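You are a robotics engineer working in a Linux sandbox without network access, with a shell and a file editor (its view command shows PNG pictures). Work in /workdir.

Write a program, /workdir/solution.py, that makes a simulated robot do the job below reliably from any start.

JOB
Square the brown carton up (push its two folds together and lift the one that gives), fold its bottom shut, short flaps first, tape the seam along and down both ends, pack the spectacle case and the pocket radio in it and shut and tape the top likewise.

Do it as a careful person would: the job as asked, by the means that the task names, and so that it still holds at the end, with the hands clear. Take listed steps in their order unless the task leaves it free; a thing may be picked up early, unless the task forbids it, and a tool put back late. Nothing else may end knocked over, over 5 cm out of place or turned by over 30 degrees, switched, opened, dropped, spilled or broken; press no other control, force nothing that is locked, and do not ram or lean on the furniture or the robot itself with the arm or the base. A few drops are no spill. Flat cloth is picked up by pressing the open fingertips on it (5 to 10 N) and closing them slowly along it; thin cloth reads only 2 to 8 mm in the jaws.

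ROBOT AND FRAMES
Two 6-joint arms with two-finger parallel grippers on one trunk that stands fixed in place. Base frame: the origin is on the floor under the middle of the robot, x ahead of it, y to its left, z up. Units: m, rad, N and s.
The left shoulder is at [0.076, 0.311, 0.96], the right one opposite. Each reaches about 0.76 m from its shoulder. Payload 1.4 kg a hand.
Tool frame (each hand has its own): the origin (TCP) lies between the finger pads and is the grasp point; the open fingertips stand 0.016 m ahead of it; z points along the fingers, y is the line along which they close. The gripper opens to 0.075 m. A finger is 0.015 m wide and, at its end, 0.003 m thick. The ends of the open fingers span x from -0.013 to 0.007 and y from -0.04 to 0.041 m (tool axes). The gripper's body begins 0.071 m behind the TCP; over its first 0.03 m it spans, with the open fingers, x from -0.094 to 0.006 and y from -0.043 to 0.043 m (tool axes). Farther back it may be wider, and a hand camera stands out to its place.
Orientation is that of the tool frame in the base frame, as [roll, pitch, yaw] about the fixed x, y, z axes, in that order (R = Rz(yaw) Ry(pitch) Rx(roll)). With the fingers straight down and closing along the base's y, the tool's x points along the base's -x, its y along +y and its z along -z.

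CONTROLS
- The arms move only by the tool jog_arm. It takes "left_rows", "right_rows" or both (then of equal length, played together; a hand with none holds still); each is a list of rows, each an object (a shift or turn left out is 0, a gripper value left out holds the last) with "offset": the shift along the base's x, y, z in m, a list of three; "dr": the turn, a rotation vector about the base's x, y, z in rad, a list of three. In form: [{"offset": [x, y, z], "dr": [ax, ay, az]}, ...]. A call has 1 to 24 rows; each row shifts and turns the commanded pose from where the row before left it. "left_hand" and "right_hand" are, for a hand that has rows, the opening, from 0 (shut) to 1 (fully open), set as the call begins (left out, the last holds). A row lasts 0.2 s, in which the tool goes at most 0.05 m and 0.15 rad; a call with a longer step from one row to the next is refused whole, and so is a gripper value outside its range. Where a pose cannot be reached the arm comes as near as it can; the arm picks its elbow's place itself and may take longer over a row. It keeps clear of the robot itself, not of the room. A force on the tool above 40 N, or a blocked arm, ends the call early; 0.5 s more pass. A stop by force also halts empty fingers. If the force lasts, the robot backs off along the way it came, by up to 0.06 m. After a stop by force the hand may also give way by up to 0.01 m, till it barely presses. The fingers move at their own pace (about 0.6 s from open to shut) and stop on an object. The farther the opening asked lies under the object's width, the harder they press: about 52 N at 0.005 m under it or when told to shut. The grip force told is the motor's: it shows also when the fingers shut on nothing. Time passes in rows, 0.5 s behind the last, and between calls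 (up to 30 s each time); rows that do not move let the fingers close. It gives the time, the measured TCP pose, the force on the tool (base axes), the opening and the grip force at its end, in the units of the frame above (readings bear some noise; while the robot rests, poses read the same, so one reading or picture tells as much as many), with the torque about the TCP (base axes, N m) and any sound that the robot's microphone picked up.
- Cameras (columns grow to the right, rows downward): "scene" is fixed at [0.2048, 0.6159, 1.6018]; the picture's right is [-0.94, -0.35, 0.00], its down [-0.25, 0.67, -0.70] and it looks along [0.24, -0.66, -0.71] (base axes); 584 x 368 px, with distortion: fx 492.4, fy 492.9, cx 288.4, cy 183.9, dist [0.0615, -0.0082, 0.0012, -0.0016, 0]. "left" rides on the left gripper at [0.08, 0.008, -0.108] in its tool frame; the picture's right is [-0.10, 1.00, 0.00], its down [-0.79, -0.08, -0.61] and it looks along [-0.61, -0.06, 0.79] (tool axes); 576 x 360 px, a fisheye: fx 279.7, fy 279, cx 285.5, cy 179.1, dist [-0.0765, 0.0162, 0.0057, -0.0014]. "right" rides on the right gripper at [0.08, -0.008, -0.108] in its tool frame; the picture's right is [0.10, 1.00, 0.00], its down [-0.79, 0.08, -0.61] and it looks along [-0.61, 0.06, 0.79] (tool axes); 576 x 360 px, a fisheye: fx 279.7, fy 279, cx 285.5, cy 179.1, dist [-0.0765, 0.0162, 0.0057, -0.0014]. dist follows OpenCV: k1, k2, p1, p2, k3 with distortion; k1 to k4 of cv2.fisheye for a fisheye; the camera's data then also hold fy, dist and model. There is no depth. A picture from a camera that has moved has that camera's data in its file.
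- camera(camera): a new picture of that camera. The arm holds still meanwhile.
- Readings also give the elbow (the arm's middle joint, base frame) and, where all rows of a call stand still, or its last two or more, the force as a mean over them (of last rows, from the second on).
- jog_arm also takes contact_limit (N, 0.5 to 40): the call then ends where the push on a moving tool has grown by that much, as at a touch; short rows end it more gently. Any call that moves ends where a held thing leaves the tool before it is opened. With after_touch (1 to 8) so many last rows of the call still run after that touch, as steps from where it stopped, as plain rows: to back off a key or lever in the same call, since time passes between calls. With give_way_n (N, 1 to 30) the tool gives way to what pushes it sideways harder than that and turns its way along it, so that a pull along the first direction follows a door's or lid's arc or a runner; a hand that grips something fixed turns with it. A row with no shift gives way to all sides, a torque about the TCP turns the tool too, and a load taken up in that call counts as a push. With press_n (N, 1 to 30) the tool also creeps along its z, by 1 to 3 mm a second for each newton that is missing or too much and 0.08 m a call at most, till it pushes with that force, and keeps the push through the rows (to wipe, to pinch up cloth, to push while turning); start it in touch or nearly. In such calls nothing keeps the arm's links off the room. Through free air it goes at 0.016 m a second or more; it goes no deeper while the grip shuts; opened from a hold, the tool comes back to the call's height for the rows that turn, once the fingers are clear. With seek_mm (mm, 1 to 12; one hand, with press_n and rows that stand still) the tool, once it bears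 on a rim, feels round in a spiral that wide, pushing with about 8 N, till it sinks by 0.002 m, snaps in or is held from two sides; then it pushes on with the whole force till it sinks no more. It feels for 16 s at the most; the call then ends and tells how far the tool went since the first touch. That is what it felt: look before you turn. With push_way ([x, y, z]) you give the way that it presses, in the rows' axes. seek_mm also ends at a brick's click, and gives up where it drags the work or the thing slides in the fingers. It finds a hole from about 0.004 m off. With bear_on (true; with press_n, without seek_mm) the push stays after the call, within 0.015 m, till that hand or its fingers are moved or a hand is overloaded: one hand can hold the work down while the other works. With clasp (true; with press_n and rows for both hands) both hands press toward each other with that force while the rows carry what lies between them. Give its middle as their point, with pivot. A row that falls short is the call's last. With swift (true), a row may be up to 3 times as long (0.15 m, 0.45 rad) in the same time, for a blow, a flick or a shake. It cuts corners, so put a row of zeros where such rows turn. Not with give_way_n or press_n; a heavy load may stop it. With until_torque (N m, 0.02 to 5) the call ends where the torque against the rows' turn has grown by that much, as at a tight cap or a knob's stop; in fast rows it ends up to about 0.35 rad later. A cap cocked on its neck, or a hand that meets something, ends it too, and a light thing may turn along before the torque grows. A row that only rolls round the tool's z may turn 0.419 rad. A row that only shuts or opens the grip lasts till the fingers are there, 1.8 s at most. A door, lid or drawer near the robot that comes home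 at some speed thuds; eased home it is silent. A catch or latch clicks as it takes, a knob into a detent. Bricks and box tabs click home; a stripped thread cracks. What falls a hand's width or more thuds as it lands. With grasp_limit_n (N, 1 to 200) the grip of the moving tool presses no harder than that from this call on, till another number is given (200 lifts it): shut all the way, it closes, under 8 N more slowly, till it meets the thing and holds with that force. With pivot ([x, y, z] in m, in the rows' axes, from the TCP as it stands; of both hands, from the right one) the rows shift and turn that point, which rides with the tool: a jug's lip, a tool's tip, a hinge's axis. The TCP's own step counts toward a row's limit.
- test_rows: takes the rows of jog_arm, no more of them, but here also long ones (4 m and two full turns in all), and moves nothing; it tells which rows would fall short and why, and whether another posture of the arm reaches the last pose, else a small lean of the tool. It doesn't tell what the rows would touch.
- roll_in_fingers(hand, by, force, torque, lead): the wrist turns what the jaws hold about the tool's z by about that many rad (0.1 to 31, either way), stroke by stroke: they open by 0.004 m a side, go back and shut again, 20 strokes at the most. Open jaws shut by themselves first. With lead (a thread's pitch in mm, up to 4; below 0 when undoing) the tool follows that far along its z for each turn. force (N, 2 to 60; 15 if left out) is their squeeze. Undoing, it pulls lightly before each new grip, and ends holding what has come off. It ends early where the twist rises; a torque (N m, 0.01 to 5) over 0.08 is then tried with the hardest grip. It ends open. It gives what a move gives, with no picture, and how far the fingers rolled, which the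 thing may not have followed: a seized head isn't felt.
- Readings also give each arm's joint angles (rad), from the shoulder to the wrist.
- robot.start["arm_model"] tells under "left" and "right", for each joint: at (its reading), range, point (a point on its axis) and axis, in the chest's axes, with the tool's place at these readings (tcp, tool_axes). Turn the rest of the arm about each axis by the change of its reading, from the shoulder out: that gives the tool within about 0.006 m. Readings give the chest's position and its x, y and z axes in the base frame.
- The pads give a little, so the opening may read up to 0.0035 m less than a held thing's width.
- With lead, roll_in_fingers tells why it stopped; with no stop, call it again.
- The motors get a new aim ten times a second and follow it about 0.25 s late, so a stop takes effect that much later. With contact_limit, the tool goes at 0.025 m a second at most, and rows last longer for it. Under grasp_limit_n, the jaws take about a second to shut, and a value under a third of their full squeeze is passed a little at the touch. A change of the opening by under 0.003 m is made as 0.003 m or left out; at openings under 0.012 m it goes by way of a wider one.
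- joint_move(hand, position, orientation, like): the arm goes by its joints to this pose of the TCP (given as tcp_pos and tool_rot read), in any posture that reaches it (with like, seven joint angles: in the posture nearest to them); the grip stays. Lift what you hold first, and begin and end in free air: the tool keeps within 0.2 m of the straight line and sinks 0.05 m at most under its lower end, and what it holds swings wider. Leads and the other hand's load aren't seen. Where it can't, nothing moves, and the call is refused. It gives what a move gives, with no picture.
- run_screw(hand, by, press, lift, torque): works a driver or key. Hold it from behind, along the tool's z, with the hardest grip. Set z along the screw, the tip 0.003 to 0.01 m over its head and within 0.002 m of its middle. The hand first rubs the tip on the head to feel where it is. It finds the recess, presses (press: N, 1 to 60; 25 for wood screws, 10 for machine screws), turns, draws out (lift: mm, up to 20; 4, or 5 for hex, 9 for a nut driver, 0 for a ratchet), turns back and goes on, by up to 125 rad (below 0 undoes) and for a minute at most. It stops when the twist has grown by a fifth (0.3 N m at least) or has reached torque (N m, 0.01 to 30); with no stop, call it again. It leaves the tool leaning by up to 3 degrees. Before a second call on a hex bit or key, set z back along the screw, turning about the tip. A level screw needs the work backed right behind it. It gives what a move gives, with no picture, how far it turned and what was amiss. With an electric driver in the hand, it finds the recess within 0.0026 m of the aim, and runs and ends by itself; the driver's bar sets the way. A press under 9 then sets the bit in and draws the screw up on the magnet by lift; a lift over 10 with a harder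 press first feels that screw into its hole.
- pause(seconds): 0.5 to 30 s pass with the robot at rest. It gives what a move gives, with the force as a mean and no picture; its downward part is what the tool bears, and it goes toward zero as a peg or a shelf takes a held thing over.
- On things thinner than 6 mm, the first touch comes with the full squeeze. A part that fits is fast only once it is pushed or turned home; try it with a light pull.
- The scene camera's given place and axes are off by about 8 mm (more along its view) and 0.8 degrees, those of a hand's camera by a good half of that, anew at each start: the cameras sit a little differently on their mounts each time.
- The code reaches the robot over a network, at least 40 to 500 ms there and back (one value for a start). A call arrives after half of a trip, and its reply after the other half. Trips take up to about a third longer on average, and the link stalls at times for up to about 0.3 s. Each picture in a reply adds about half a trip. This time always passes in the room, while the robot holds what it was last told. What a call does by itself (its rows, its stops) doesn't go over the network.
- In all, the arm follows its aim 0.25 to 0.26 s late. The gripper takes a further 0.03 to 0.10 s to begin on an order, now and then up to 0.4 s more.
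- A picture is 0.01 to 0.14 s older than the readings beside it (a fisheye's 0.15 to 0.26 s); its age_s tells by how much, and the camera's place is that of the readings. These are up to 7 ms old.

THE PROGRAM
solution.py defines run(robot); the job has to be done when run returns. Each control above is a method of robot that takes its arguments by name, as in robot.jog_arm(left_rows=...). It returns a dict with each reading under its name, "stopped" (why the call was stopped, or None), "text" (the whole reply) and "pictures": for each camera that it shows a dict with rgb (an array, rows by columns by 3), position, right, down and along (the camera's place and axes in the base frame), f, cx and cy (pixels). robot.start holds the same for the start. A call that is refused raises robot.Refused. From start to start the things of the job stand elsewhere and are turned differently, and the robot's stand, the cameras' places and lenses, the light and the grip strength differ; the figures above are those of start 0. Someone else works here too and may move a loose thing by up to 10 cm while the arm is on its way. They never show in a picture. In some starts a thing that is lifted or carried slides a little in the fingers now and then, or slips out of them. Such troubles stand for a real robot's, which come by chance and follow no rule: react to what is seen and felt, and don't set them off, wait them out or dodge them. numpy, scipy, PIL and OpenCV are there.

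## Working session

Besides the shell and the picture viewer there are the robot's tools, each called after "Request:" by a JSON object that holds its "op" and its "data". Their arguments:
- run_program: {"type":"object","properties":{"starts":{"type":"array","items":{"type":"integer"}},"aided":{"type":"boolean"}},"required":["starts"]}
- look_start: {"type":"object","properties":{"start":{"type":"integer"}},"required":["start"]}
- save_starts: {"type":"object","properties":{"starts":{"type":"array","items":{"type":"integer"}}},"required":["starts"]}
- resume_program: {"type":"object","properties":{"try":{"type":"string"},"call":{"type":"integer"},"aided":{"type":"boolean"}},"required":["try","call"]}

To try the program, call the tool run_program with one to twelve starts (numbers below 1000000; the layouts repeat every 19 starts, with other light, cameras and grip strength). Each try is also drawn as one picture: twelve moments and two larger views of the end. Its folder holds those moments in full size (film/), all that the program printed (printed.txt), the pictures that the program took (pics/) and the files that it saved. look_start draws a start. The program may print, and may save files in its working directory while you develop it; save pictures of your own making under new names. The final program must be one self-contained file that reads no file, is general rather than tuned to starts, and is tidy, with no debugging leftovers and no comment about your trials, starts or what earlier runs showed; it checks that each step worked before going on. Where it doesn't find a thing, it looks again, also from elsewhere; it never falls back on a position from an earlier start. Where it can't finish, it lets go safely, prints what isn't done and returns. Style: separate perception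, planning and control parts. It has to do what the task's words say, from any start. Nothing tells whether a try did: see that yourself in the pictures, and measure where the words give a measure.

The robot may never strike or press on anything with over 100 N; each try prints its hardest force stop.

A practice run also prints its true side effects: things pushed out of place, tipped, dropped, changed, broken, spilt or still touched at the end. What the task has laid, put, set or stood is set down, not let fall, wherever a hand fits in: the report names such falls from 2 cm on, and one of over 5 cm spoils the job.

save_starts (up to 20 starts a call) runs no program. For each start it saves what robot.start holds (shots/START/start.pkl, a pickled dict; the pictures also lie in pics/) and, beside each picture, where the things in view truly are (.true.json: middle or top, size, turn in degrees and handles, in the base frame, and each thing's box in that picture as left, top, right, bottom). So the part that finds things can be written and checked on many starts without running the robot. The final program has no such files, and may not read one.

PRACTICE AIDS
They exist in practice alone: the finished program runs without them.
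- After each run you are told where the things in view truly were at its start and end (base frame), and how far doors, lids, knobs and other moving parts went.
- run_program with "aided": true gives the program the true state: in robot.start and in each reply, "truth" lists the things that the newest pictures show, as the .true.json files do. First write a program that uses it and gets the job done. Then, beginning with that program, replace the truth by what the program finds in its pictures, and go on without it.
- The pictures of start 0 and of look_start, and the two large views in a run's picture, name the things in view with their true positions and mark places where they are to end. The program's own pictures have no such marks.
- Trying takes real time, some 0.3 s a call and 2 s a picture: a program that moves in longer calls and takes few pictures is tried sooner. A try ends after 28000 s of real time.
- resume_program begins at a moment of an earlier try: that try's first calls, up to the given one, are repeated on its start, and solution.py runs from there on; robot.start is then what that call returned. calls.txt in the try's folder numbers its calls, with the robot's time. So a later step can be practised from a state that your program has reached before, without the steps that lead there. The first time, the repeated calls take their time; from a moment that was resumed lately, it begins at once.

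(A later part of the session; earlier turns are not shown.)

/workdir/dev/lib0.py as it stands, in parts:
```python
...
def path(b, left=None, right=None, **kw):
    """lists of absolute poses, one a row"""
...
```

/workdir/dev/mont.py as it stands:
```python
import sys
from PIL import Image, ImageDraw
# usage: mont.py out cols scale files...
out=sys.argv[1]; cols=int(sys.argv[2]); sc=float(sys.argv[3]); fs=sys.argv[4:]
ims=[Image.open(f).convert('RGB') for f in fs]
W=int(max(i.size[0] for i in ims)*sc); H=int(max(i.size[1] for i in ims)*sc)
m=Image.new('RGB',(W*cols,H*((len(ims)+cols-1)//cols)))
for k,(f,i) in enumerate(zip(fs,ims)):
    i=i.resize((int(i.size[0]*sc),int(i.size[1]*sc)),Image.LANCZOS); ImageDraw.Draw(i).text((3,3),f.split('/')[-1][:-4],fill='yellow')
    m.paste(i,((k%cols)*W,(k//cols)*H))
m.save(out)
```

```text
truly, at the end (base frame, m): brown carton middle [0.586, -0.093, 0.782], turned -71.0 degrees; brown carton back top flap middle [0.479, -0.137, 0.828], turned to 90.2 degrees (shut 90.0, open 0.0); brown carton back wall middle [0.443, -0.149, 0.782], turned to 92.6 degrees (shut 90.0, open 0.0); brown carton left top flap middle [0.492, -0.05, 0.818], turned to 99.6 degrees (shut 90.0, open 0.0); brown carton right top flap middle [0.537, -0.191, 0.824], turned to 90.0 degrees (shut 90.0, open 0.0); brown carton front top flap middle [0.55, -0.105, 0.828], turned to 90.3 degrees (shut 90.0, open 0.0); brown carton left wall middle [0.478, -0.015, 0.782], turned to 87.4 degrees (shut 90.0, open 0.0); brown carton front bottom flap middle [0.55, -0.105, 0.737], turned to 90.0 degrees (shut 90.0, open 0.0)
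truly, parts that move: brown carton back bottom flap turns from 90 (shut) to 0 (open) degrees: 0 at the start, -7.8 to 90.4 on the way, 90 at the end; brown carton front bottom flap turns from 90 (shut) to 0 (open) degrees: 0 at the start, -1.9 to 90.5 on the way, 90 at the end; brown carton left bottom flap turns from 90 (shut) to 0 (open) degrees: 0 at the start, 0 to 161.2 on the way, 89.7 at the end; brown carton right bottom flap turns from 90 (shut) to 0 (open) degrees: -0 at the start, -0 to 161.9 on the way, 89.7 at the end; brown carton back wall turns from 90 (shut) to 0 (open) degrees: 178 at the start, 45 to 178 on the way, 92.6 at the end; brown carton left wall turns from 90 (shut) to 0 (open) degrees: 2 at the start, 2 to 135 on the way, 87.4 at the end; brown carton back top flap turns from 90 (shut) to 0 (open) degrees: 0 at the start, -1.1 to 90.3 on the way, 90.2 at the end; brown carton left top flap turns from 90 (shut) to 0 (open) degrees: 0 at the start, 0 to 164.5 on the way, 99.6 at the end
The carton is packed and taped.

start 1051: the program ran to its end; ended at 1222 s after 676 calls; force stops 0; side effects: none; picture: runs/138_start1051/film.png
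truly, at the start (base frame, m): brown carton middle [0.465, -0.201, 0.737], turned -82.0 degrees; spectacle case middle [0.49, 0.11, 0.757], turned 99.0 degrees; brown carton inside top [0.425, -0.206, 0.813], turned -82.0 degrees; pocket radio middle [0.48, 0.191, 0.77], turned -175.0 degrees; brown carton left bottom flap middle [0.381, -0.177, 0.743], turned to 0.0 degrees (shut 90.0, open 0.0); brown carton front bottom flap middle [0.382, -0.212, 0.737], turned to 0.0 degrees (shut 90.0, open 0.0); brown carton left wall middle [0.46, -0.166, 0.743], turned to 2.0 degrees (shut 90.0, open 0.0); brown carton back bottom flap middle [0.401, -0.361, 0.746], turned to 0.0 degrees (shut 90.0, open 0.0); brown carton left top flap middle [0.539, -0.156, 0.743], turned to 0.0 degrees (shut 90.0, open 0.0); brown carton back wall middle [0.484, -0.35, 0.746], turned to 178.0 degrees (shut 90.0, open 0.0); brown carton front top flap middle [0.548, -0.19, 0.737], turned to 0.0 degrees (shut 90.0, open 0.0); lost property tray middle [0.485, 0.15, 0.742], turned 97.0 degrees; brown carton back top flap middle [0.567, -0.339, 0.746], turned to 0.0 degrees (shut 90.0, open 0.0)
truly, at the end (base frame, m): brown carton middle [0.547, -0.031, 0.782], turned -36.0 degrees; brown carton back top flap middle [0.478, -0.124, 0.828], turned to 90.3 degrees (shut 90.0, open 0.0); brown carton left top flap middle [0.441, -0.05, 0.819], turned to 98.1 degrees (shut 90.0, open 0.0); brown carton back wall middle [0.456, -0.155, 0.782], turned to 89.5 degrees (shut 90.0, open 0.0); brown carton left wall middle [0.411, -0.027, 0.782], turned to 90.5 degrees (shut 90.0, open 0.0); brown carton front top flap middle [0.525, -0.062, 0.828], turned to 90.3 degrees (shut 90.0, open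 0.0); lost property tray middle [0.487, 0.149, 0.742], turned 97.0 degrees
truly, parts that move: brown carton left bottom flap turns from 90 (shut) to 0 (open) degrees: 0 at the start, 0 to 160.3 on the way, 89.7 at the end; brown carton front bottom flap turns from 90 (shut) to 0 (open) degrees: 0 at the start, -2.3 to 90.5 on the way, 90 at the end; brown carton left wall turns from 90 (shut) to 0 (open) degrees: 2 at the start, 2 to 135 on the way, 90.5 at the end; brown carton back bottom flap turns from 90 (shut) to 0 (open) degrees: 0 at the start, -9.6 to 90.4 on the way, 90 at the end; brown carton left top flap turns from 90 (shut) to 0 (open) degrees: 0 at the start, 0 to 162.1 on the way, 98.1 at the end; brown carton back wall turns from 90 (shut) to 0 (open) degrees: 178 at the start, 45 to 178 on the way, 89.5 at the end; brown carton front top flap turns from 90 (shut) to 0 (open) degrees: 0 at the start, -7.4 to 90.3 on the way, 90.3 at the end; brown carton back top flap turns from 90 (shut) to 0 (open) degrees: 0 at the start, -2.2 to 90.3 on the way, 90.3 at the end
The carton is packed and taped.

start 1052: the program ran to its end; ended at 1612 s after 833 calls; force stops 1, the hardest at 40 N; side effects: none; picture: runs/138_start1052/film.png
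truly, at the start (base frame, m): brown carton middle [0.471, -0.179, 0.737], turned -89.0 degrees; spectacle case middle [0.583, 0.137, 0.757], turned -141.0 degrees; brown carton inside top [0.431, -0.18, 0.813], turned -89.0 degrees; pocket radio middle [0.518, 0.088, 0.77], turned -55.0 degrees; brown carton front bottom flap middle [0.387, -0.18, 0.737], turned to 0.0 degrees (shut 90.0, open 0.0); brown carton left bottom flap middle [0.39, -0.145, 0.743], turned to 0.0 degrees (shut 90.0, open 0.0); brown carton back bottom flap middle [0.39, -0.33, 0.746], turned to 0.0 degrees (shut 90.0, open 0.0); brown carton left wall middle [0.47, -0.144, 0.743], turned to 2.0 degrees (shut 90.0, open 0.0); brown carton right bottom flap middle [0.394, -0.365, 0.739], turned to -0.0 degrees (shut 90.0, open 0.0); brown carton back wall middle [0.474, -0.329, 0.746], turned to 178.0 degrees (shut 90.0, open 0.0); brown carton right wall middle [0.474, -0.364, 0.739], turned to 2.0 degrees (shut 90.0, open 0.0); brown carton left top flap middle [0.55, -0.142, 0.743], turned to 0.0 degrees (shut 90.0, open 0.0); brown carton front top flap middle [0.555, -0.177, 0.737], turned to 0.0 degrees (shut 90.0, open 0.0); brown carton back top flap middle [0.557, -0.327, 0.746], turned to 0.0 degrees (shut 90.0, open 0.0); brown carton right top flap middle [0.554, -0.362, 0.739], turned to -0.0 degrees (shut 90.0, open 0.0)
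truly, at the end (base frame, m): brown carton middle [0.56, -0.049, 0.782], turned -50.0 degrees; brown carton back top flap middle [0.471, -0.122, 0.828], turned to 90.3 degrees (shut 90.0, open 0.0); brown carton back wall middle [0.442, -0.147, 0.782], turned to 89.8 degrees (shut 90.0, open 0.0); brown carton left top flap middle [0.454, -0.041, 0.82], turned to 96.0 degrees (shut 90.0, open 0.0); brown carton right top flap middle [0.549, -0.154, 0.824], turned to 90.0 degrees (shut 90.0, open 0.0); brown carton front top flap middle [0.531, -0.073, 0.828], turned to 90.3 degrees (shut 90.0, open 0.0); brown carton back bottom flap middle [0.471, -0.122, 0.737], turned to 90.0 degrees (shut 90.0, open 0.0); brown carton left wall middle [0.429, -0.012, 0.782], turned to 90.2 degrees (shut 90.0, open 0.0); brown carton right wall middle [0.573, -0.184, 0.782], turned to 90.2 degrees (shut 90.0, open 0.0); brown carton left bottom flap middle [0.454, -0.042, 0.74], turned to 89.7 degrees (shut 90.0, open 0.0); lost property tray middle [0.552, 0.11, 0.742], turned -141.0 degrees
truly, parts that move: brown carton front bottom flap turns from 90 (shut) to 0 (open) degrees: 0 at the start, -2 to 90.5 on the way, 89.9 at the end; brown carton left bottom flap turns from 90 (shut) to 0 (open) degrees: 0 at the start, 0 to 160.6 on the way, 89.7 at the end; brown carton back bottom flap turns from 90 (shut) to 0 (open) degrees: 0 at the start, -9.2 to 90.5 on the way, 90 at the end; brown carton left wall turns from 90 (shut) to 0 (open) degrees: 2 at the start, 2 to 135 on the way, 90.2 at the end; brown carton right bottom flap turns from 90 (shut) to 0 (open) degrees: -0 at the start, -0 to 160.7 on the way, 89.7 at the end; brown carton back wall turns from 90 (shut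) to 0 (open) degrees: 178 at the start, 45 to 178 on the way, 89.8 at the end; brown carton right wall turns from 90 (shut) to 0 (open) degrees: 2 at the start, 2 to 135 on the way, 90.2 at the end; brown carton left top flap turns from 90 (shut) to 0 (open) degrees: 0 at the start, 0 to 158.7 on the way, 96 at the end
Trouble: stopped in row 8 (right hand): the held thing left the tool; the commanded pose is now the measured one.
Trouble: stopped in row 1 (right hand): the force on the tool passed its limit at 40 N (the readings are from after the stop); the commanded pose is now the measured one.
Trouble: stopped in row 6 (right hand): the held thing left the tool; the commanded pose is now the measured one.
The carton is packed and taped.

start 1054: the program ran to its end; ended at 1121 s after 678 calls; force stops 0; side effects: none; picture: runs/138_start1054/film.png
truly, at the start (base frame, m): brown carton middle [0.42, -0.101, 0.737], turned -86.0 degrees; spectacle case middle [0.501, 0.217, 0.757], turned 129.0 degrees; brown carton inside top [0.381, -0.104, 0.813], turned -86.0 degrees; pocket radio middle [0.452, 0.283, 0.77], turned -145.0 degrees; brown carton left bottom flap middle [0.338, -0.072, 0.743], turned to 0.0 degrees (shut 90.0, open 0.0); brown carton front bottom flap middle [0.336, -0.107, 0.737], turned to 0.0 degrees (shut 90.0, open 0.0); brown carton left wall middle [0.418, -0.066, 0.743], turned to 2.0 degrees (shut 90.0, open 0.0); brown carton back bottom flap middle [0.347, -0.257, 0.746], turned to 0.0 degrees (shut 90.0, open 0.0); brown carton left top flap middle [0.497, -0.061, 0.743], turned to 0.0 degrees (shut 90.0, open 0.0); brown carton back wall middle [0.43, -0.251, 0.746], turned to 178.0 degrees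 (shut 90.0, open 0.0); brown carton front top flap middle [0.504, -0.096, 0.737], turned to 0.0 degrees (shut 90.0, open 0.0); brown carton right bottom flap middle [0.353, -0.291, 0.739], turned to -0.0 degrees (shut 90.0, open 0.0); brown carton back top flap middle [0.514, -0.245, 0.746], turned to 0.0 degrees (shut 90.0, open 0.0); lost property tray middle [0.477, 0.249, 0.742], turned 127.0 degrees; carton leaflet middle [0.723, -0.155, 0.868], turned -104.0 degrees
truly, at the end (base frame, m): brown carton middle [0.516, -0.053, 0.782], turned -44.0 degrees; brown carton left top flap middle [0.408, -0.056, 0.82], turned to 96.2 degrees (shut 90.0, open 0.0); brown carton back top flap middle [0.434, -0.134, 0.828], turned to 90.3 degrees (shut 90.0, open 0.0); brown carton left wall middle [0.381, -0.029, 0.782], turned to 90.8 degrees (shut 90.0, open 0.0); brown carton back wall middle [0.407, -0.162, 0.782], turned to 89.2 degrees (shut 90.0, open 0.0); brown carton front top flap middle [0.489, -0.08, 0.828], turned to 90.3 degrees (shut 90.0, open 0.0); brown carton right top flap middle [0.515, -0.158, 0.824], turned to 90.0 degrees (shut 90.0, open 0.0); brown carton right wall middle [0.542, -0.185, 0.782], turned to 90.8 degrees (shut 90.0, open 0.0); lost property tray middle [0.477, 0.249, 0.742], turned 127.0 degrees; carton leaflet middle [0.723, -0.155, 0.868], turned -104.0 degrees
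truly, parts that move: brown carton left bottom flap turns from 90 (shut) to 0 (open) degrees: 0 at the start, 0 to 160.4 on the way, 89.7 at the end; brown carton front bottom flap turns from 90 (shut) to 0 (open) degrees: 0 at the start, -2.5 to 90.5 on the way, 90 at the end; brown carton left wall turns from 90 (shut) to 0 (open) degrees: 2 at the start, 2 to 135 on the way, 90.8 at the end; brown carton back bottom flap turns from 90 (shut) to 0 (open) degrees: 0 at the start, -7.8 to 90.5 on the way, 90 at the end; brown carton left top flap turns from 90 (shut) to 0 (open) degrees: 0 at the start, 0 to 159.4 on the way, 96.2 at the end; brown carton back wall turns from 90 (shut) to 0 (open) degrees: 178 at the start, 45 to 178 on the way, 89.2 at the end; brown carton front top flap turns from 90 (shut) to 0 (open) degrees: 0 at the start, -7.8 to 90.3 on the way, 90.3 at the end; brown carton right bottom flap turns from 90 (shut) to 0 (open) degrees: -0 at the start, -0 to 162.9 on the way, 89.7 at the end
The carton is packed and taped.

start 1055: the program ran to its end; ended at 1142 s after 678 calls; force stops 0; side effects: none; picture: runs/138_start1055/film.png
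truly, at the start (base frame, m): brown carton middle [0.413, -0.128, 0.737], turned -108.0 degrees; spectacle case middle [0.457, 0.122, 0.757], turned 118.0 degrees; brown carton inside top [0.375, -0.116, 0.813], turned -108.0 degrees; pocket radio middle [0.42, 0.196, 0.77], turned -156.0 degrees; brown carton right bottom flap middle [0.281, -0.28, 0.739], turned to -0.0 degrees (shut 90.0, open 0.0); brown carton right wall middle [0.357, -0.304, 0.739], turned to 2.0 degrees (shut 90.0, open 0.0); red tape gun middle [0.469, -0.496, 0.764], turned 22.0 degrees; brown carton back bottom flap middle [0.288, -0.245, 0.746], turned to 0.0 degrees (shut 90.0, open 0.0); brown carton back wall middle [0.368, -0.27, 0.746], turned to 178.0 degrees (shut 90.0, open 0.0); brown carton back top flap middle [0.447, -0.296, 0.746], turned to 0.0 degrees (shut 90.0, open 0.0); lost property tray middle [0.439, 0.158, 0.742], turned 116.0 degrees; brown carton front bottom flap middle [0.333, -0.102, 0.737], turned to 0.0 degrees (shut 90.0, open 0.0)
truly, at the end (base frame, m): brown carton middle [0.55, -0.02, 0.782], turned -36.0 degrees; red tape gun middle [0.475, -0.495, 0.764], turned 22.0 degrees; lost property tray middle [0.439, 0.162, 0.742], turned 115.0 degrees; brown carton back wall middle [0.459, -0.144, 0.782], turned to 89.5 degrees (shut 90.0, open 0.0); brown carton back top flap middle [0.481, -0.113, 0.828], turned to 90.3 degrees (shut 90.0, open 0.0)
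truly, parts that move: brown carton right bottom flap turns from 90 (shut) to 0 (open) degrees: -0 at the start, -0 to 158.5 on the way, 89.7 at the end; brown carton right wall turns from 90 (shut) to 0 (open) degrees: 2 at the start, 2 to 135 on the way, 90.5 at the end; brown carton back bottom flap turns from 90 (shut) to 0 (open) degrees: 0 at the start, -7.8 to 90.4 on the way, 90 at the end; brown carton back wall turns from 90 (shut) to 0 (open) degrees: 178 at the start, 45 to 178 on the way, 89.5 at the end; brown carton back top flap turns from 90 (shut) to 0 (open) degrees: 0 at the start, -2 to 90.3 on the way, 90.3 at the end; brown carton front bottom flap turns from 90 (shut) to 0 (open) degrees: 0 at the start, -1.6 to 90.4 on the way, 90 at the end; brown carton left bottom flap turns from 90 (shut) to 0 (open) degrees: 0 at the start, 0 to 156.2 on the way, 89.7 at the end; brown carton left wall turns from 90 (shut) to 0 (open) degrees: 2 at the start, 2 to 135 on the way, 90.5 at the end
The carton is packed and taped.

start 1056: the program ran to its end; ended at 1201 s after 711 calls; force stops 0; side effects: none; picture: runs/138_start1056/film.png
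truly, at the start (base frame, m): brown carton middle [0.494, -0.051, 0.737], turned -87.0 degrees; spectacle case middle [0.577, 0.24, 0.757], turned 114.0 degrees; brown carton inside top [0.455, -0.053, 0.813], turned -87.0 degrees; pocket radio middle [0.546, 0.316, 0.77], turned -160.0 degrees; brown carton front bottom flap middle [0.411, -0.055, 0.737], turned to 0.0 degrees (shut 90.0, open 0.0); brown carton left bottom flap middle [0.413, -0.02, 0.743], turned to 0.0 degrees (shut 90.0, open 0.0); brown carton back bottom flap middle [0.418, -0.205, 0.746], turned to 0.0 degrees (shut 90.0, open 0.0); brown carton left wall middle [0.493, -0.016, 0.743], turned to 2.0 degrees (shut 90.0, open 0.0); brown carton back wall middle [0.502, -0.201, 0.746], turned to 178.0 degrees (shut 90.0, open 0.0); brown carton left top flap middle [0.572, -0.012, 0.743], turned to 0.0 degrees (shut 90.0, open 0.0); brown carton front top flap middle [0.578, -0.047, 0.737], turned to 0.0 degrees (shut 90.0, open 0.0); brown carton back top flap middle [0.586, -0.197, 0.746], turned to 0.0 degrees (shut 90.0, open 0.0); lost property tray middle [0.562, 0.277, 0.742], turned 112.0 degrees
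truly, at the end (base frame, m): brown carton middle [0.546, -0.03, 0.782], turned -35.0 degrees; brown carton left top flap middle [0.44, -0.051, 0.818], turned to 99.8 degrees (shut 90.0, open 0.0); brown carton back top flap middle [0.479, -0.125, 0.828], turned to 90.3 degrees (shut 90.0, open 0.0); brown carton left wall middle [0.409, -0.03, 0.782], turned to 90.4 degrees (shut 90.0, open 0.0); brown carton back wall middle [0.457, -0.156, 0.782], turned to 89.6 degrees (shut 90.0, open 0.0); brown carton front top flap middle [0.524, -0.062, 0.828], turned to 90.3 degrees (shut 90.0, open 0.0); brown carton right top flap middle [0.562, -0.135, 0.824], turned to 89.9 degrees (shut 90.0, open 0.0); lost property tray middle [0.565, 0.276, 0.742], turned 113.0 degrees
truly, parts that move: brown carton front bottom flap turns from 90 (shut) to 0 (open) degrees: 0 at the start, -2.1 to 90.5 on the way, 90 at the end; brown carton left bottom flap turns from 90 (shut) to 0 (open) degrees: 0 at the start, 0 to 160.6 on the way, 89.7 at the end; brown carton back bottom flap turns from 90 (shut) to 0 (open) degrees: 0 at the start, -9.2 to 90.5 on the way, 90 at the end; brown carton left wall turns from 90 (shut) to 0 (open) degrees: 2 at the start, 2 to 135 on the way, 90.4 at the end; brown carton back wall turns from 90 (shut) to 0 (open) degrees: 178 at the start, 45 to 178 on the way, 89.6 at the end; brown carton left top flap turns from 90 (shut) to 0 (open) degrees: 0 at the start, 0 to 164.8 on the way, 99.8 at the end; brown carton front top flap turns from 90 (shut) to 0 (open) degrees: 0 at the start, -7.5 to 90.3 on the way, 90.3 at the end; brown carton back top flap turns from 90 (shut) to 0 (open) degrees: 0 at the start, -0.9 to 90.3 on the way, 90.3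 at the end
The carton is packed and taped.

start 1057: the program ran to its end; ended at 1274 s after 770 calls; force stops 0; side effects: none; picture: runs/138_start1057/film.png
truly, at the start (base frame, m): brown carton middle [0.532, -0.202, 0.737], turned -92.0 degrees; spectacle case middle [0.5, 0.057, 0.757], turned 117.0 degrees; brown carton inside top [0.492, -0.2, 0.813], turned -92.0 degrees; pocket radio middle [0.465, 0.131, 0.77], turned -157.0 degrees; brown carton front bottom flap middle [0.448, -0.198, 0.737], turned to 0.0 degrees (shut 90.0, open 0.0); brown carton left bottom flap middle [0.454, -0.163, 0.743], turned to 0.0 degrees (shut 90.0, open 0.0); brown carton back bottom flap middle [0.442, -0.348, 0.746], turned to 0.0 degrees (shut 90.0, open 0.0); brown carton left wall middle [0.533, -0.167, 0.743], turned to 2.0 degrees (shut 90.0, open 0.0); brown carton right bottom flap middle [0.445, -0.383, 0.739], turned to -0.0 degrees (shut 90.0, open 0.0); brown carton back wall middle [0.526, -0.351, 0.746], turned to 178.0 degrees (shut 90.0, open 0.0); brown carton right wall middle [0.525, -0.387, 0.739], turned to 2.0 degrees (shut 90.0, open 0.0); brown carton left top flap middle [0.613, -0.17, 0.743], turned to 0.0 degrees (shut 90.0, open 0.0); brown carton front top flap middle [0.616, -0.205, 0.737], turned to 0.0 degrees (shut 90.0, open 0.0); brown carton back top flap middle [0.61, -0.355, 0.746], turned to 0.0 degrees (shut 90.0, open 0.0); brown carton right top flap middle [0.605, -0.39, 0.739], turned to -0.0 degrees (shut 90.0, open 0.0); lost property tray middle [0.483, 0.093, 0.742], turned 115.0 degrees
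truly, at the end (base frame, m): brown carton middle [0.586, -0.092, 0.782], turned -65.0 degrees; brown carton back top flap middle [0.48, -0.14, 0.828], turned to 90.2 degrees (shut 90.0, open 0.0); brown carton back wall middle [0.446, -0.156, 0.782], turned to 89.8 degrees (shut 90.0, open 0.0); brown carton right top flap middle [0.547, -0.191, 0.824], turned to 90.0 degrees (shut 90.0, open 0.0); brown carton left top flap middle [0.484, -0.057, 0.818], turned to 98.8 degrees (shut 90.0, open 0.0); brown carton front top flap middle [0.551, -0.108, 0.828], turned to 90.3 degrees (shut 90.0, open 0.0); brown carton right wall middle [0.562, -0.226, 0.782], turned to 90.2 degrees (shut 90.0, open 0.0); brown carton left wall middle [0.469, -0.023, 0.782], turned to 90.2 degrees (shut 90.0, open 0.0); lost property tray middle [0.496, 0.092, 0.742], turned 117.0 degrees
truly, parts that move: brown carton front bottom flap turns from 90 (shut) to 0 (open) degrees: 0 at the start, -1.7 to 90.5 on the way, 90 at the end; brown carton left bottom flap turns from 90 (shut) to 0 (open) degrees: 0 at the start, 0 to 159.2 on the way, 89.7 at the end; brown carton back bottom flap turns from 90 (shut) to 0 (open) degrees: 0 at the start, -8.5 to 90.5 on the way, 90 at the end; brown carton left wall turns from 90 (shut) to 0 (open) degrees: 2 at the start, 2 to 135 on the way, 90.2 at the end; brown carton right bottom flap turns from 90 (shut) to 0 (open) degrees: -0 at the start, -0.1 to 158.8 on the way, 89.7 at the end; brown carton back wall turns from 90 (shut) to 0 (open) degrees: 178 at the start, 45 to 178 on the way, 89.8 at the end; brown carton right wall turns from 90 (shut) to 0 (open) degrees: 2 at the start, 2 to 135 on the way, 90.2 at the end; brown carton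 left top flap turns from 90 (shut) to 0 (open) degrees: 0 at the start, 0 to 163.3 on the way, 98.8 at the end
The carton is packed and taped.

start 1058: the program ran to its end; ended at 1270 s after 774 calls; force stops 0; side effects: none; picture: runs/138_start1058/film.png
truly, at the start (base frame, m): brown carton middle [0.472, -0.227, 0.737], turned -106.0 degrees; spectacle case middle [0.483, 0.152, 0.757], turned -154.0 degrees; brown carton inside top [0.434, -0.216, 0.813], turned -106.0 degrees; pocket radio middle [0.408, 0.119, 0.77], turned -68.0 degrees; brown carton front bottom flap middle [0.391, -0.204, 0.737], turned to 0.0 degrees (shut 90.0, open 0.0); brown carton left bottom flap middle [0.405, -0.171, 0.743], turned to 0.0 degrees (shut 90.0, open 0.0); brown carton back bottom flap middle [0.35, -0.348, 0.746], turned to 0.0 degrees (shut 90.0, open 0.0); brown carton left wall middle [0.482, -0.193, 0.743], turned to 2.0 degrees (shut 90.0, open 0.0); brown carton right bottom flap middle [0.344, -0.382, 0.739], turned to -0.0 degrees (shut 90.0, open 0.0); brown carton back wall middle [0.43, -0.371, 0.746], turned to 178.0 degrees (shut 90.0, open 0.0); brown carton right wall middle [0.421, -0.405, 0.739], turned to 2.0 degrees (shut 90.0, open 0.0); brown carton left top flap middle [0.558, -0.215, 0.743], turned to 0.0 degrees (shut 90.0, open 0.0); brown carton front top flap middle [0.552, -0.25, 0.737], turned to 0.0 degrees (shut 90.0, open 0.0); brown carton back top flap middle [0.511, -0.394, 0.746], turned to 0.0 degrees (shut 90.0, open 0.0); brown carton right top flap middle [0.497, -0.427, 0.739], turned to -0.0 degrees (shut 90.0, open 0.0); lost property tray middle [0.446, 0.136, 0.742], turned -156.0 degrees
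truly, at the end (base frame, m): brown carton middle [0.582, -0.06, 0.782], turned -66.0 degrees; brown carton back top flap middle [0.476, -0.106, 0.828], turned to 90.2 degrees (shut 90.0, open 0.0); brown carton back wall middle [0.441, -0.121, 0.782], turned to 89.8 degrees (shut 90.0, open 0.0); brown carton right top flap middle [0.541, -0.158, 0.824], turned to 90.0 degrees (shut 90.0, open 0.0); brown carton left top flap middle [0.481, -0.023, 0.818], turned to 98.7 degrees (shut 90.0, open 0.0); brown carton right wall middle [0.556, -0.193, 0.782], turned to 90.2 degrees (shut 90.0, open 0.0); brown carton front top flap middle [0.547, -0.076, 0.828], turned to 90.3 degrees (shut 90.0, open 0.0); brown carton left wall middle [0.466, 0.012, 0.782], turned to 90.2 degrees (shut 90.0, open 0.0); lost property tray middle [0.455, 0.146, 0.742], turned -154.0 degrees
truly, parts that move: brown carton front bottom flap turns from 90 (shut) to 0 (open) degrees: 0 at the start, -2.2 to 90.5 on the way, 90 at the end; brown carton left bottom flap turns from 90 (shut) to 0 (open) degrees: 0 at the start, 0 to 159.6 on the way, 89.7 at the end; brown carton back bottom flap turns from 90 (shut) to 0 (open) degrees: 0 at the start, -9.8 to 90.4 on the way, 90 at the end; brown carton left wall turns from 90 (shut) to 0 (open) degrees: 2 at the start, 2 to 135 on the way, 90.2 at the end; brown carton right bottom flap turns from 90 (shut) to 0 (open) degrees: -0 at the start, -0.1 to 154.4 on the way, 89.7 at the end; brown carton back wall turns from 90 (shut) to 0 (open) degrees: 178 at the start, 45 to 178 on the way, 89.8 at the end; brown carton right wall turns from 90 (shut) to 0 (open) degrees: 2 at the start, 2 to 135 on the way, 90.2 at the end; brown carton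 left top flap turns from 90 (shut) to 0 (open) degrees: 0 at the start, -1.5 to 163.2 on the way, 98.7 at the end
The carton is packed and taped.

start 1059: the program ran to its end; ended at 1223 s after 726 calls; force stops 0; side effects: none; picture: runs/138_start1059/film.png
truly, at the start (base frame, m): spectacle case middle [0.486, 0.201, 0.757], turned -89.0 degrees; brown carton inside top [0.433, -0.094, 0.813], turned -77.0 degrees; pocket radio middle [0.484, 0.119, 0.77], turned -3.0 degrees; brown carton right bottom flap middle [0.435, -0.283, 0.739], turned to -0.0 degrees (shut 90.0, open 0.0); lost property tray middle [0.485, 0.161, 0.742], turned -91.0 degrees; brown carton back bottom flap middle [0.423, -0.25, 0.746], turned to 0.0 degrees (shut 90.0, open 0.0); brown carton left bottom flap middle [0.386, -0.069, 0.743], turned to 0.0 degrees (shut 90.0, open 0.0); red tape gun middle [0.515, -0.652, 0.764], turned 7.0 degrees; brown carton left wall middle [0.464, -0.051, 0.743], turned to 2.0 degrees (shut 90.0, open 0.0); brown carton front bottom flap middle [0.39, -0.104, 0.737], turned to 0.0 degrees (shut 90.0, open 0.0); brown carton back wall middle [0.505, -0.232, 0.746], turned to 178.0 degrees (shut 90.0, open 0.0); brown carton left top flap middle [0.542, -0.034, 0.743], turned to 0.0 degrees (shut 90.0, open 0.0); brown carton front top flap middle [0.554, -0.067, 0.737], turned to 0.0 degrees (shut 90.0, open 0.0)
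truly, at the end (base frame, m): brown carton middle [0.54, -0.029, 0.782], turned -37.0 degrees; brown carton left wall middle [0.404, -0.023, 0.782], turned to 90.2 degrees (shut 90.0, open 0.0); brown carton left top flap middle [0.434, -0.046, 0.818], turned to 98.7 degrees (shut 90.0, open 0.0); lost property tray middle [0.49, 0.169, 0.742], turned -90.0 degrees; brown carton front top flap middle [0.517, -0.06, 0.828], turned to 90.3 degrees (shut 90.0, open 0.0); brown carton back top flap middle [0.47, -0.121, 0.828], turned to 90.3 degrees (shut 90.0, open 0.0); red tape gun middle [0.525, -0.659, 0.764], turned 7.0 degrees; brown carton back wall middle [0.447, -0.151, 0.782], turned to 89.8 degrees (shut 90.0, open 0.0); brown carton right top flap middle [0.553, -0.134, 0.824], turned to 90.0 degrees (shut 90.0, open 0.0)
truly, parts that move: brown carton right bottom flap turns from 90 (shut) to 0 (open) degrees: -0 at the start, -0 to 153.2 on the way, 89.7 at the end; brown carton back bottom flap turns from 90 (shut) to 0 (open) degrees: 0 at the start, -10.6 to 90.4 on the way, 90 at the end; brown carton left bottom flap turns from 90 (shut) to 0 (open) degrees: 0 at the start, 0 to 160.1 on the way, 89.7 at the end; brown carton left wall turns from 90 (shut) to 0 (open) degrees: 2 at the start, 2 to 135 on the way, 90.2 at the end; brown carton front bottom flap turns from 90 (shut) to 0 (open) degrees: 0 at the start, -2.5 to 90.5 on the way, 90 at the end; brown carton back wall turns from 90 (shut) to 0 (open) degrees: 178 at the start, 45 to 178 on the way, 89.8 at the end; brown carton left top flap turns from 90 (shut) to 0 (open) degrees: 0 at the start, 0 to 163.8 on the way, 98.7 at the end; brown carton front top flap turns from 90 (shut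) to 0 (open) degrees: 0 at the start, -7.2 to 90.3 on the way, 90.3 at the end
The carton is packed and taped.
```

```bash
cd /workdir; cmp solution.py dev/final_5.py && cmp solution.py runs/138_start1059/solution.py && echo same; cat dev/ends.py; python dev/ends.py 138; cat runs/138_start1052/printed.txt
```

```text
same
import glob,sys
from PIL import Image, ImageDraw
runs=sorted(glob.glob('/workdir/runs/%s_start*' % sys.argv[1]))
W,H=420,330
out=Image.new('RGB',(W*4,H*3))
for i,r in enumerate(runs):
    f=sorted(glob.glob(r+'/film/*.png'))[-1]
    im=Image.open(f).convert('RGB').crop((150,60,480,320)).resize((W,H),Image.LANCZOS)
    ImageDraw.Draw(im).text((4,4),r[-4:],fill='yellow')
    out.paste(im,((i%4)*W,(i//4)*H))
out.save('/tmp/ends.png')
Trouble: stopped in row 8 (right hand): the held thing left the tool; the commanded pose is now the measured one.
Trouble: stopped in row 1 (right hand): the force on the tool passed its limit at 40 N (the readings are from after the stop); the commanded pose is now the measured one.
Trouble: stopped in row 6 (right hand): the held thing left the tool; the commanded pose is now the measured one.
The carton is packed and taped.
```

View /tmp/ends.png

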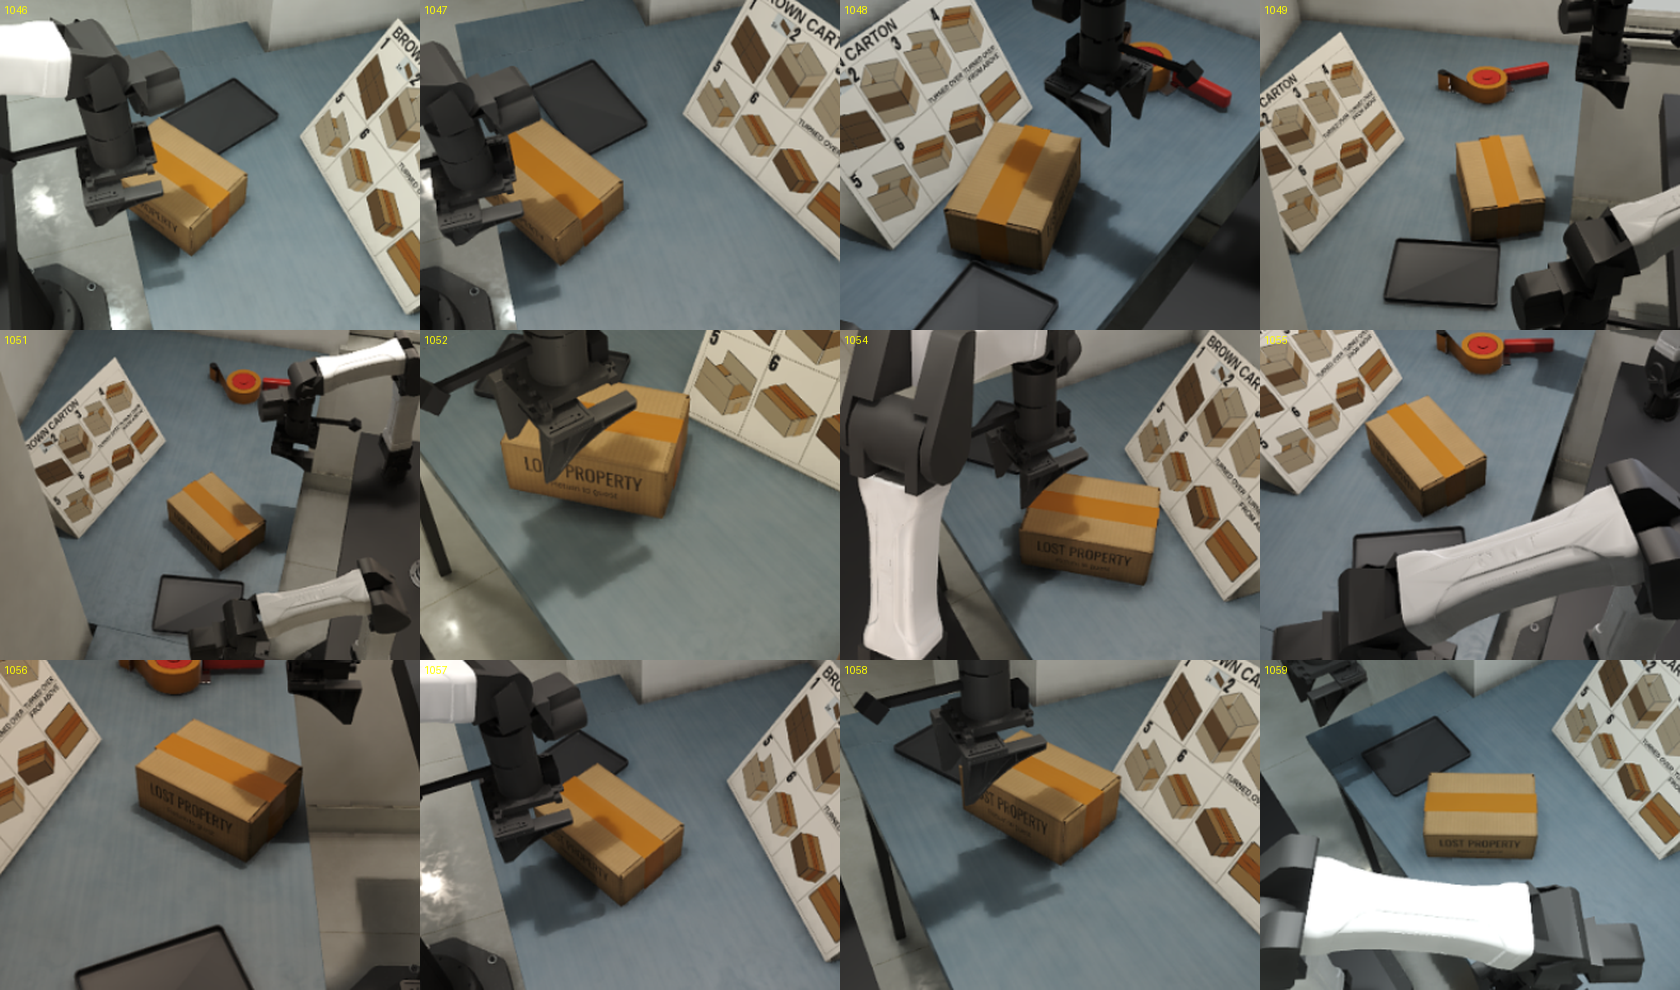

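View /workdir/runs/138_start1052/film.png

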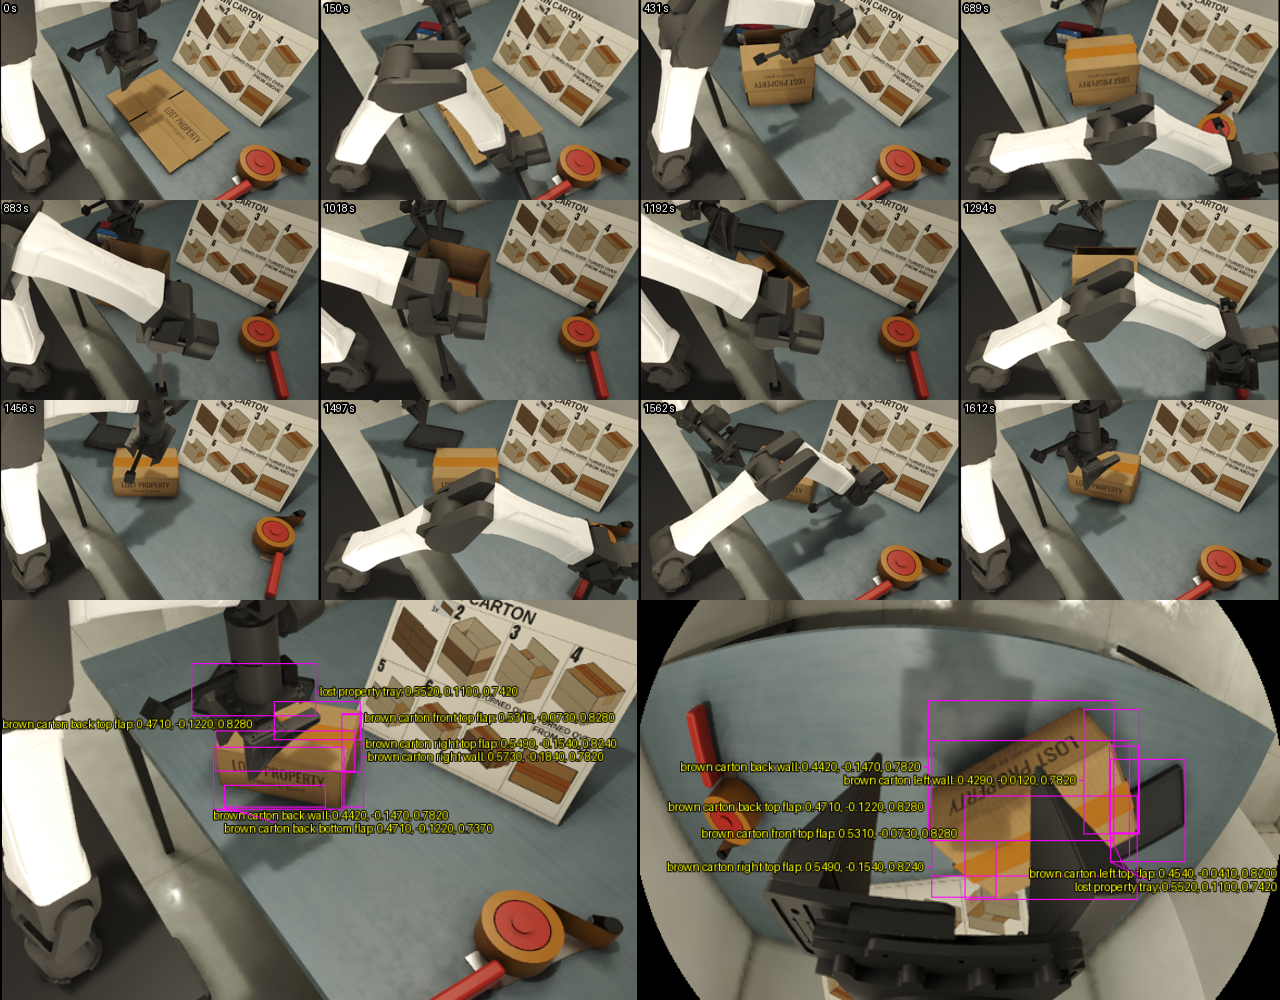

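```bash
cd /workdir; R=runs/138_start1052; grep -n "joint_move" $R/calls.txt | cut -c1-60; python - <<'E'
import glob,os
R='/workdir/runs/138_start1052/'
L=[l.split() for l in open(R+'calls.txt')]
cams=[int(l[0]) for l in L if l[-1]=='camera']
files=sorted((f for f in glob.glob(R+'pics/*.png') if int(os.path.basename(f).split('_')[0])>0), key=lambda f:int(os.path.basename(f).split('_')[0]))
of=dict(zip(cams[::-1],files[::-1]))
for l in L:
    if l[-1]=='joint_move':
        n=int(l[0]); print(n, [(c,os.path.basename(of[c])) for c in cams if abs(c-n)<16])
n=[int(l[0]) for l in L if l[-1]=='joint_move'][0]
print(' | '.join(' '.join(l) for l in L[n-10:n+14]))
E
```

```text
269:269 531.4 s joint_move
270:270 532.5 s joint_move
355:355 694.1 s joint_move
356:356 695.2 s joint_move
760:760 1482.7 s joint_move
761:761 1483.8 s joint_move
269 [(254, '284_scene.png'), (258, '288_left.png'), (259, '289_right.png'), (260, '290_scene.png'), (273, '303_left.png'), (274, '304_right.png'), (275, '305_scene.png'), (278, '308_left.png'), (279, '309_right.png'), (280, '310_scene.png'), (283, '313_left.png'), (284, '314_right.png')]
270 [(258, '288_left.png'), (259, '289_right.png'), (260, '290_scene.png'), (273, '303_left.png'), (274, '304_right.png'), (275, '305_scene.png'), (278, '308_left.png'), (279, '309_right.png'), (280, '310_scene.png'), (283, '313_left.png'), (284, '314_right.png'), (285, '315_scene.png')]
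355 [(361, '395_left.png'), (362, '396_right.png'), (363, '397_scene.png'), (367, '401_left.png'), (368, '402_right.png'), (369, '403_scene.png')]
356 [(361, '395_left.png'), (362, '396_right.png'), (363, '397_scene.png'), (367, '401_left.png'), (368, '402_right.png'), (369, '403_scene.png')]
760 [(745, '781_scene.png'), (748, '784_left.png'), (749, '785_right.png'), (750, '786_scene.png'), (764, '800_left.png'), (765, '801_right.png'), (766, '802_scene.png'), (768, '804_left.png'), (769, '805_right.png'), (770, '806_scene.png'), (773, '809_left.png'), (774, '810_right.png'), (775, '811_scene.png')]
761 [(748, '784_left.png'), (749, '785_right.png'), (750, '786_scene.png'), (764, '800_left.png'), (765, '801_right.png'), (766, '802_scene.png'), (768, '804_left.png'), (769, '805_right.png'), (770, '806_scene.png'), (773, '809_left.png'), (774, '810_right.png'), (775, '811_scene.png')]
260 512.4 s camera | 261 514.8 s jog_arm | 262 516.2 s jog_arm | 263 518.2 s jog_arm | 264 521.2 s jog_arm | 265 523.5 s jog_arm | 266 525.2 s jog_arm | 267 528.5 s jog_arm | 268 530.3 s pause | 269 531.4 s joint_move | 270 532.5 s joint_move | 271 533.6 s jog_arm | 272 535.0 s pause | 273 535.4 s camera | 274 536.0 s camera | 275 536.6 s camera | 276 541.8 s jog_arm | 277 543.2 s pause | 278 543.6 s camera | 279 544.2 s camera | 280 544.8 s camera | 281 547.4 s jog_arm | 282 548.8 s pause | 283 549.2 s camera
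```

```bash
cd /workdir; R=runs/138_start1052; sed -n 343,366p $R/calls.txt | cut -c1-40 | paste - - - - - -; python dev/mont.py /tmp/a.png 2 1.0 $R/film/03_689s.png $R/pics/397_scene.png $R/pics/396_right.png $R/pics/403_scene.png; grep -n "^class Gun" -A42 dev/src/3_things.py | cut -c1-150
```

```text
343 663.7 s jog_arm	344 666.3 s jog_arm	345 669.4 s jog_arm	346 675.4 s jog_arm	347 679.9 s jog_arm	348 682.2 s jog_arm
349 683.6 s jog_arm	350 684.9 s jog_arm	351 688.5 s jog_arm	352 689.8 s jog_arm	353 691.2 s jog_arm	354 693.0 s pause
355 694.1 s joint_move	356 695.2 s joint_move	357 696.5 s jog_arm	358 698.5 s jog_arm	359 700.5 s jog_arm	360 701.9 s pause
361 702.2 s camera	362 702.8 s camera	363 703.4 s camera	364 707.1 s jog_arm	365 713.4 s jog_arm	366 714.7 s pause
260:class Gun(Thing):
261-    """The tape gun on its side. Its origin is where it is gripped, its x axis runs along the handle to the roller."""
262-    name, colour, rounding, width = 'tape gun', 'warm', 0.001, 0.022
263-
264-    HEIGHT, WEIGHT, SQUEEZE = 0.021, 5.0, 200
265-    ROLL, ROLL_RADIUS = np.array([0.111, 0.027, 0.009]), 0.053
266-    ROLLER, ROLLER_RADIUS = np.array([0.216, -0.032, 0.008]), 0.012
267-    MASS_CENTRE, HUB, roaming = np.array([0.085, 0.018, 0.008]), ROLL, (0.15, 0.15, 180)
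268-    HANDLE = span((-0.079, -0.011, -0.007), (0.043, 0.011, 0.023))
269-    RUN = Box(np.array([0.184, 0.003, 0.008]), yawed(-62), np.array([0.054, 0.0012, 0.024]))
270-
271-    @property
272-    def centre(self):
273-        return self.place + (TABLE + self.HEIGHT) * UP
274-
275-    @classmethod
276-    def own_parts(cls):
277-        """The handle, the tape's run to the roller, and the roll as a twelve-sided prism."""
278-        half = np.array([cls.ROLL_RADIUS * 0.983, cls.ROLL_RADIUS * 0.263 + 0.002, 0.026])
279-        return [cls.HANDLE, cls.RUN] + [Box(cls.ROLL, yawed(a), half) for a in range(0, 180, 30)]
280-
281-    @classmethod
282-    def own_spheres(cls):
283-        spheres = [(x, 0, z, 0.014) for x in (-0.068, -0.035, 0, 0.035) for z in (-0.004, 0.02)]
284-        spheres += [(*(cls.ROLL + 0.028 * heading(a)), 0.031) for a in range(0, 360, 60)]
285-        nose = ((0.216, -0.032), (0.193, -0.012), (0.17, -0.002))
286-        return np.array(spheres + [(x, y, z, 0.013) for x, y in nose for z in (-0.009, 0.025)])
287-
288-    def parts(self):
289-        return placed(self.own_parts(), self.centre, self.axes)
290-
291-    def probes(self):
292-        top = self.ROLL + (TABLE + self.HEIGHT + 0.026) * UP
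293-        circle = np.array([heading(a) for a in range(0, 360, 30)])
294-        handle = lattice(np.linspace(-0.072, 0.036, 8), (-0.005, 0.005), TABLE + self.HEIGHT + 0.018)
295-        return [(np.vstack([handle, top + 0.022 * circle]), 'red'), (top + 0.044 * circle, 'brown')]
296-
297-    def hull(self):
298-        body = [self.HANDLE, Box(self.ROLL, np.eye(3), np.array([0.05, 0.05, 0.029])),
299-                span((0.14, -0.044, -0.021), (0.228, 0.01, 0.035))]
300-        return placed(body, self.centre, self.axes)
301-
302-
```

View /tmp/a.png

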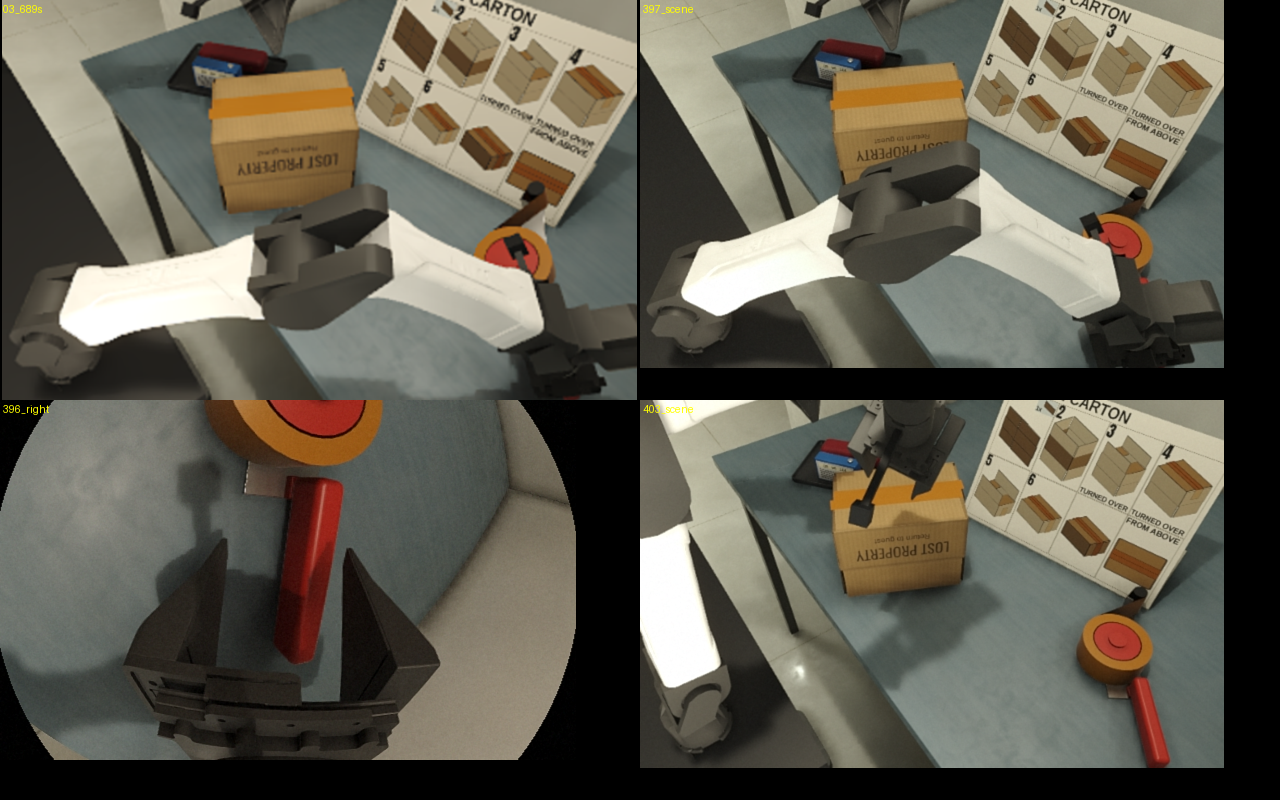

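```bash
cd /workdir
grep -n -i -E "trial|start [0-9]|earlier run|debug|truth|aided|open\(|pickle|imwrite" solution.py | head; sed -n 1,28p solution.py; awk 'length > 120' solution.py | wc -l
```

```text
"""Squares up a flat carton, tapes its bottom shut, packs it and tapes its top shut, with two arms.

Lengths are in metres, forces in newtons; angles are in degrees unless they belong to a joint or a rotation vector.
The parts, in order: geometry, the robot's model, the things' models, perception, planning, control, skills, the job.
"""
from collections import namedtuple
from contextlib import suppress
from copy import copy
from dataclasses import dataclass, field, replace
from itertools import pairwise

import cv2
import numpy as np
from scipy.spatial.transform import Rotation


class Trouble(Exception):
    """A step did not come out as it should."""


# ======================================================================================================================
# Geometry
# ======================================================================================================================
UP = np.array([0.0, 0.0, 1.0])
ZERO = np.zeros(3)
TABLE = 0.735
Box = namedtuple('Box', 'centre axes half')

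0
```

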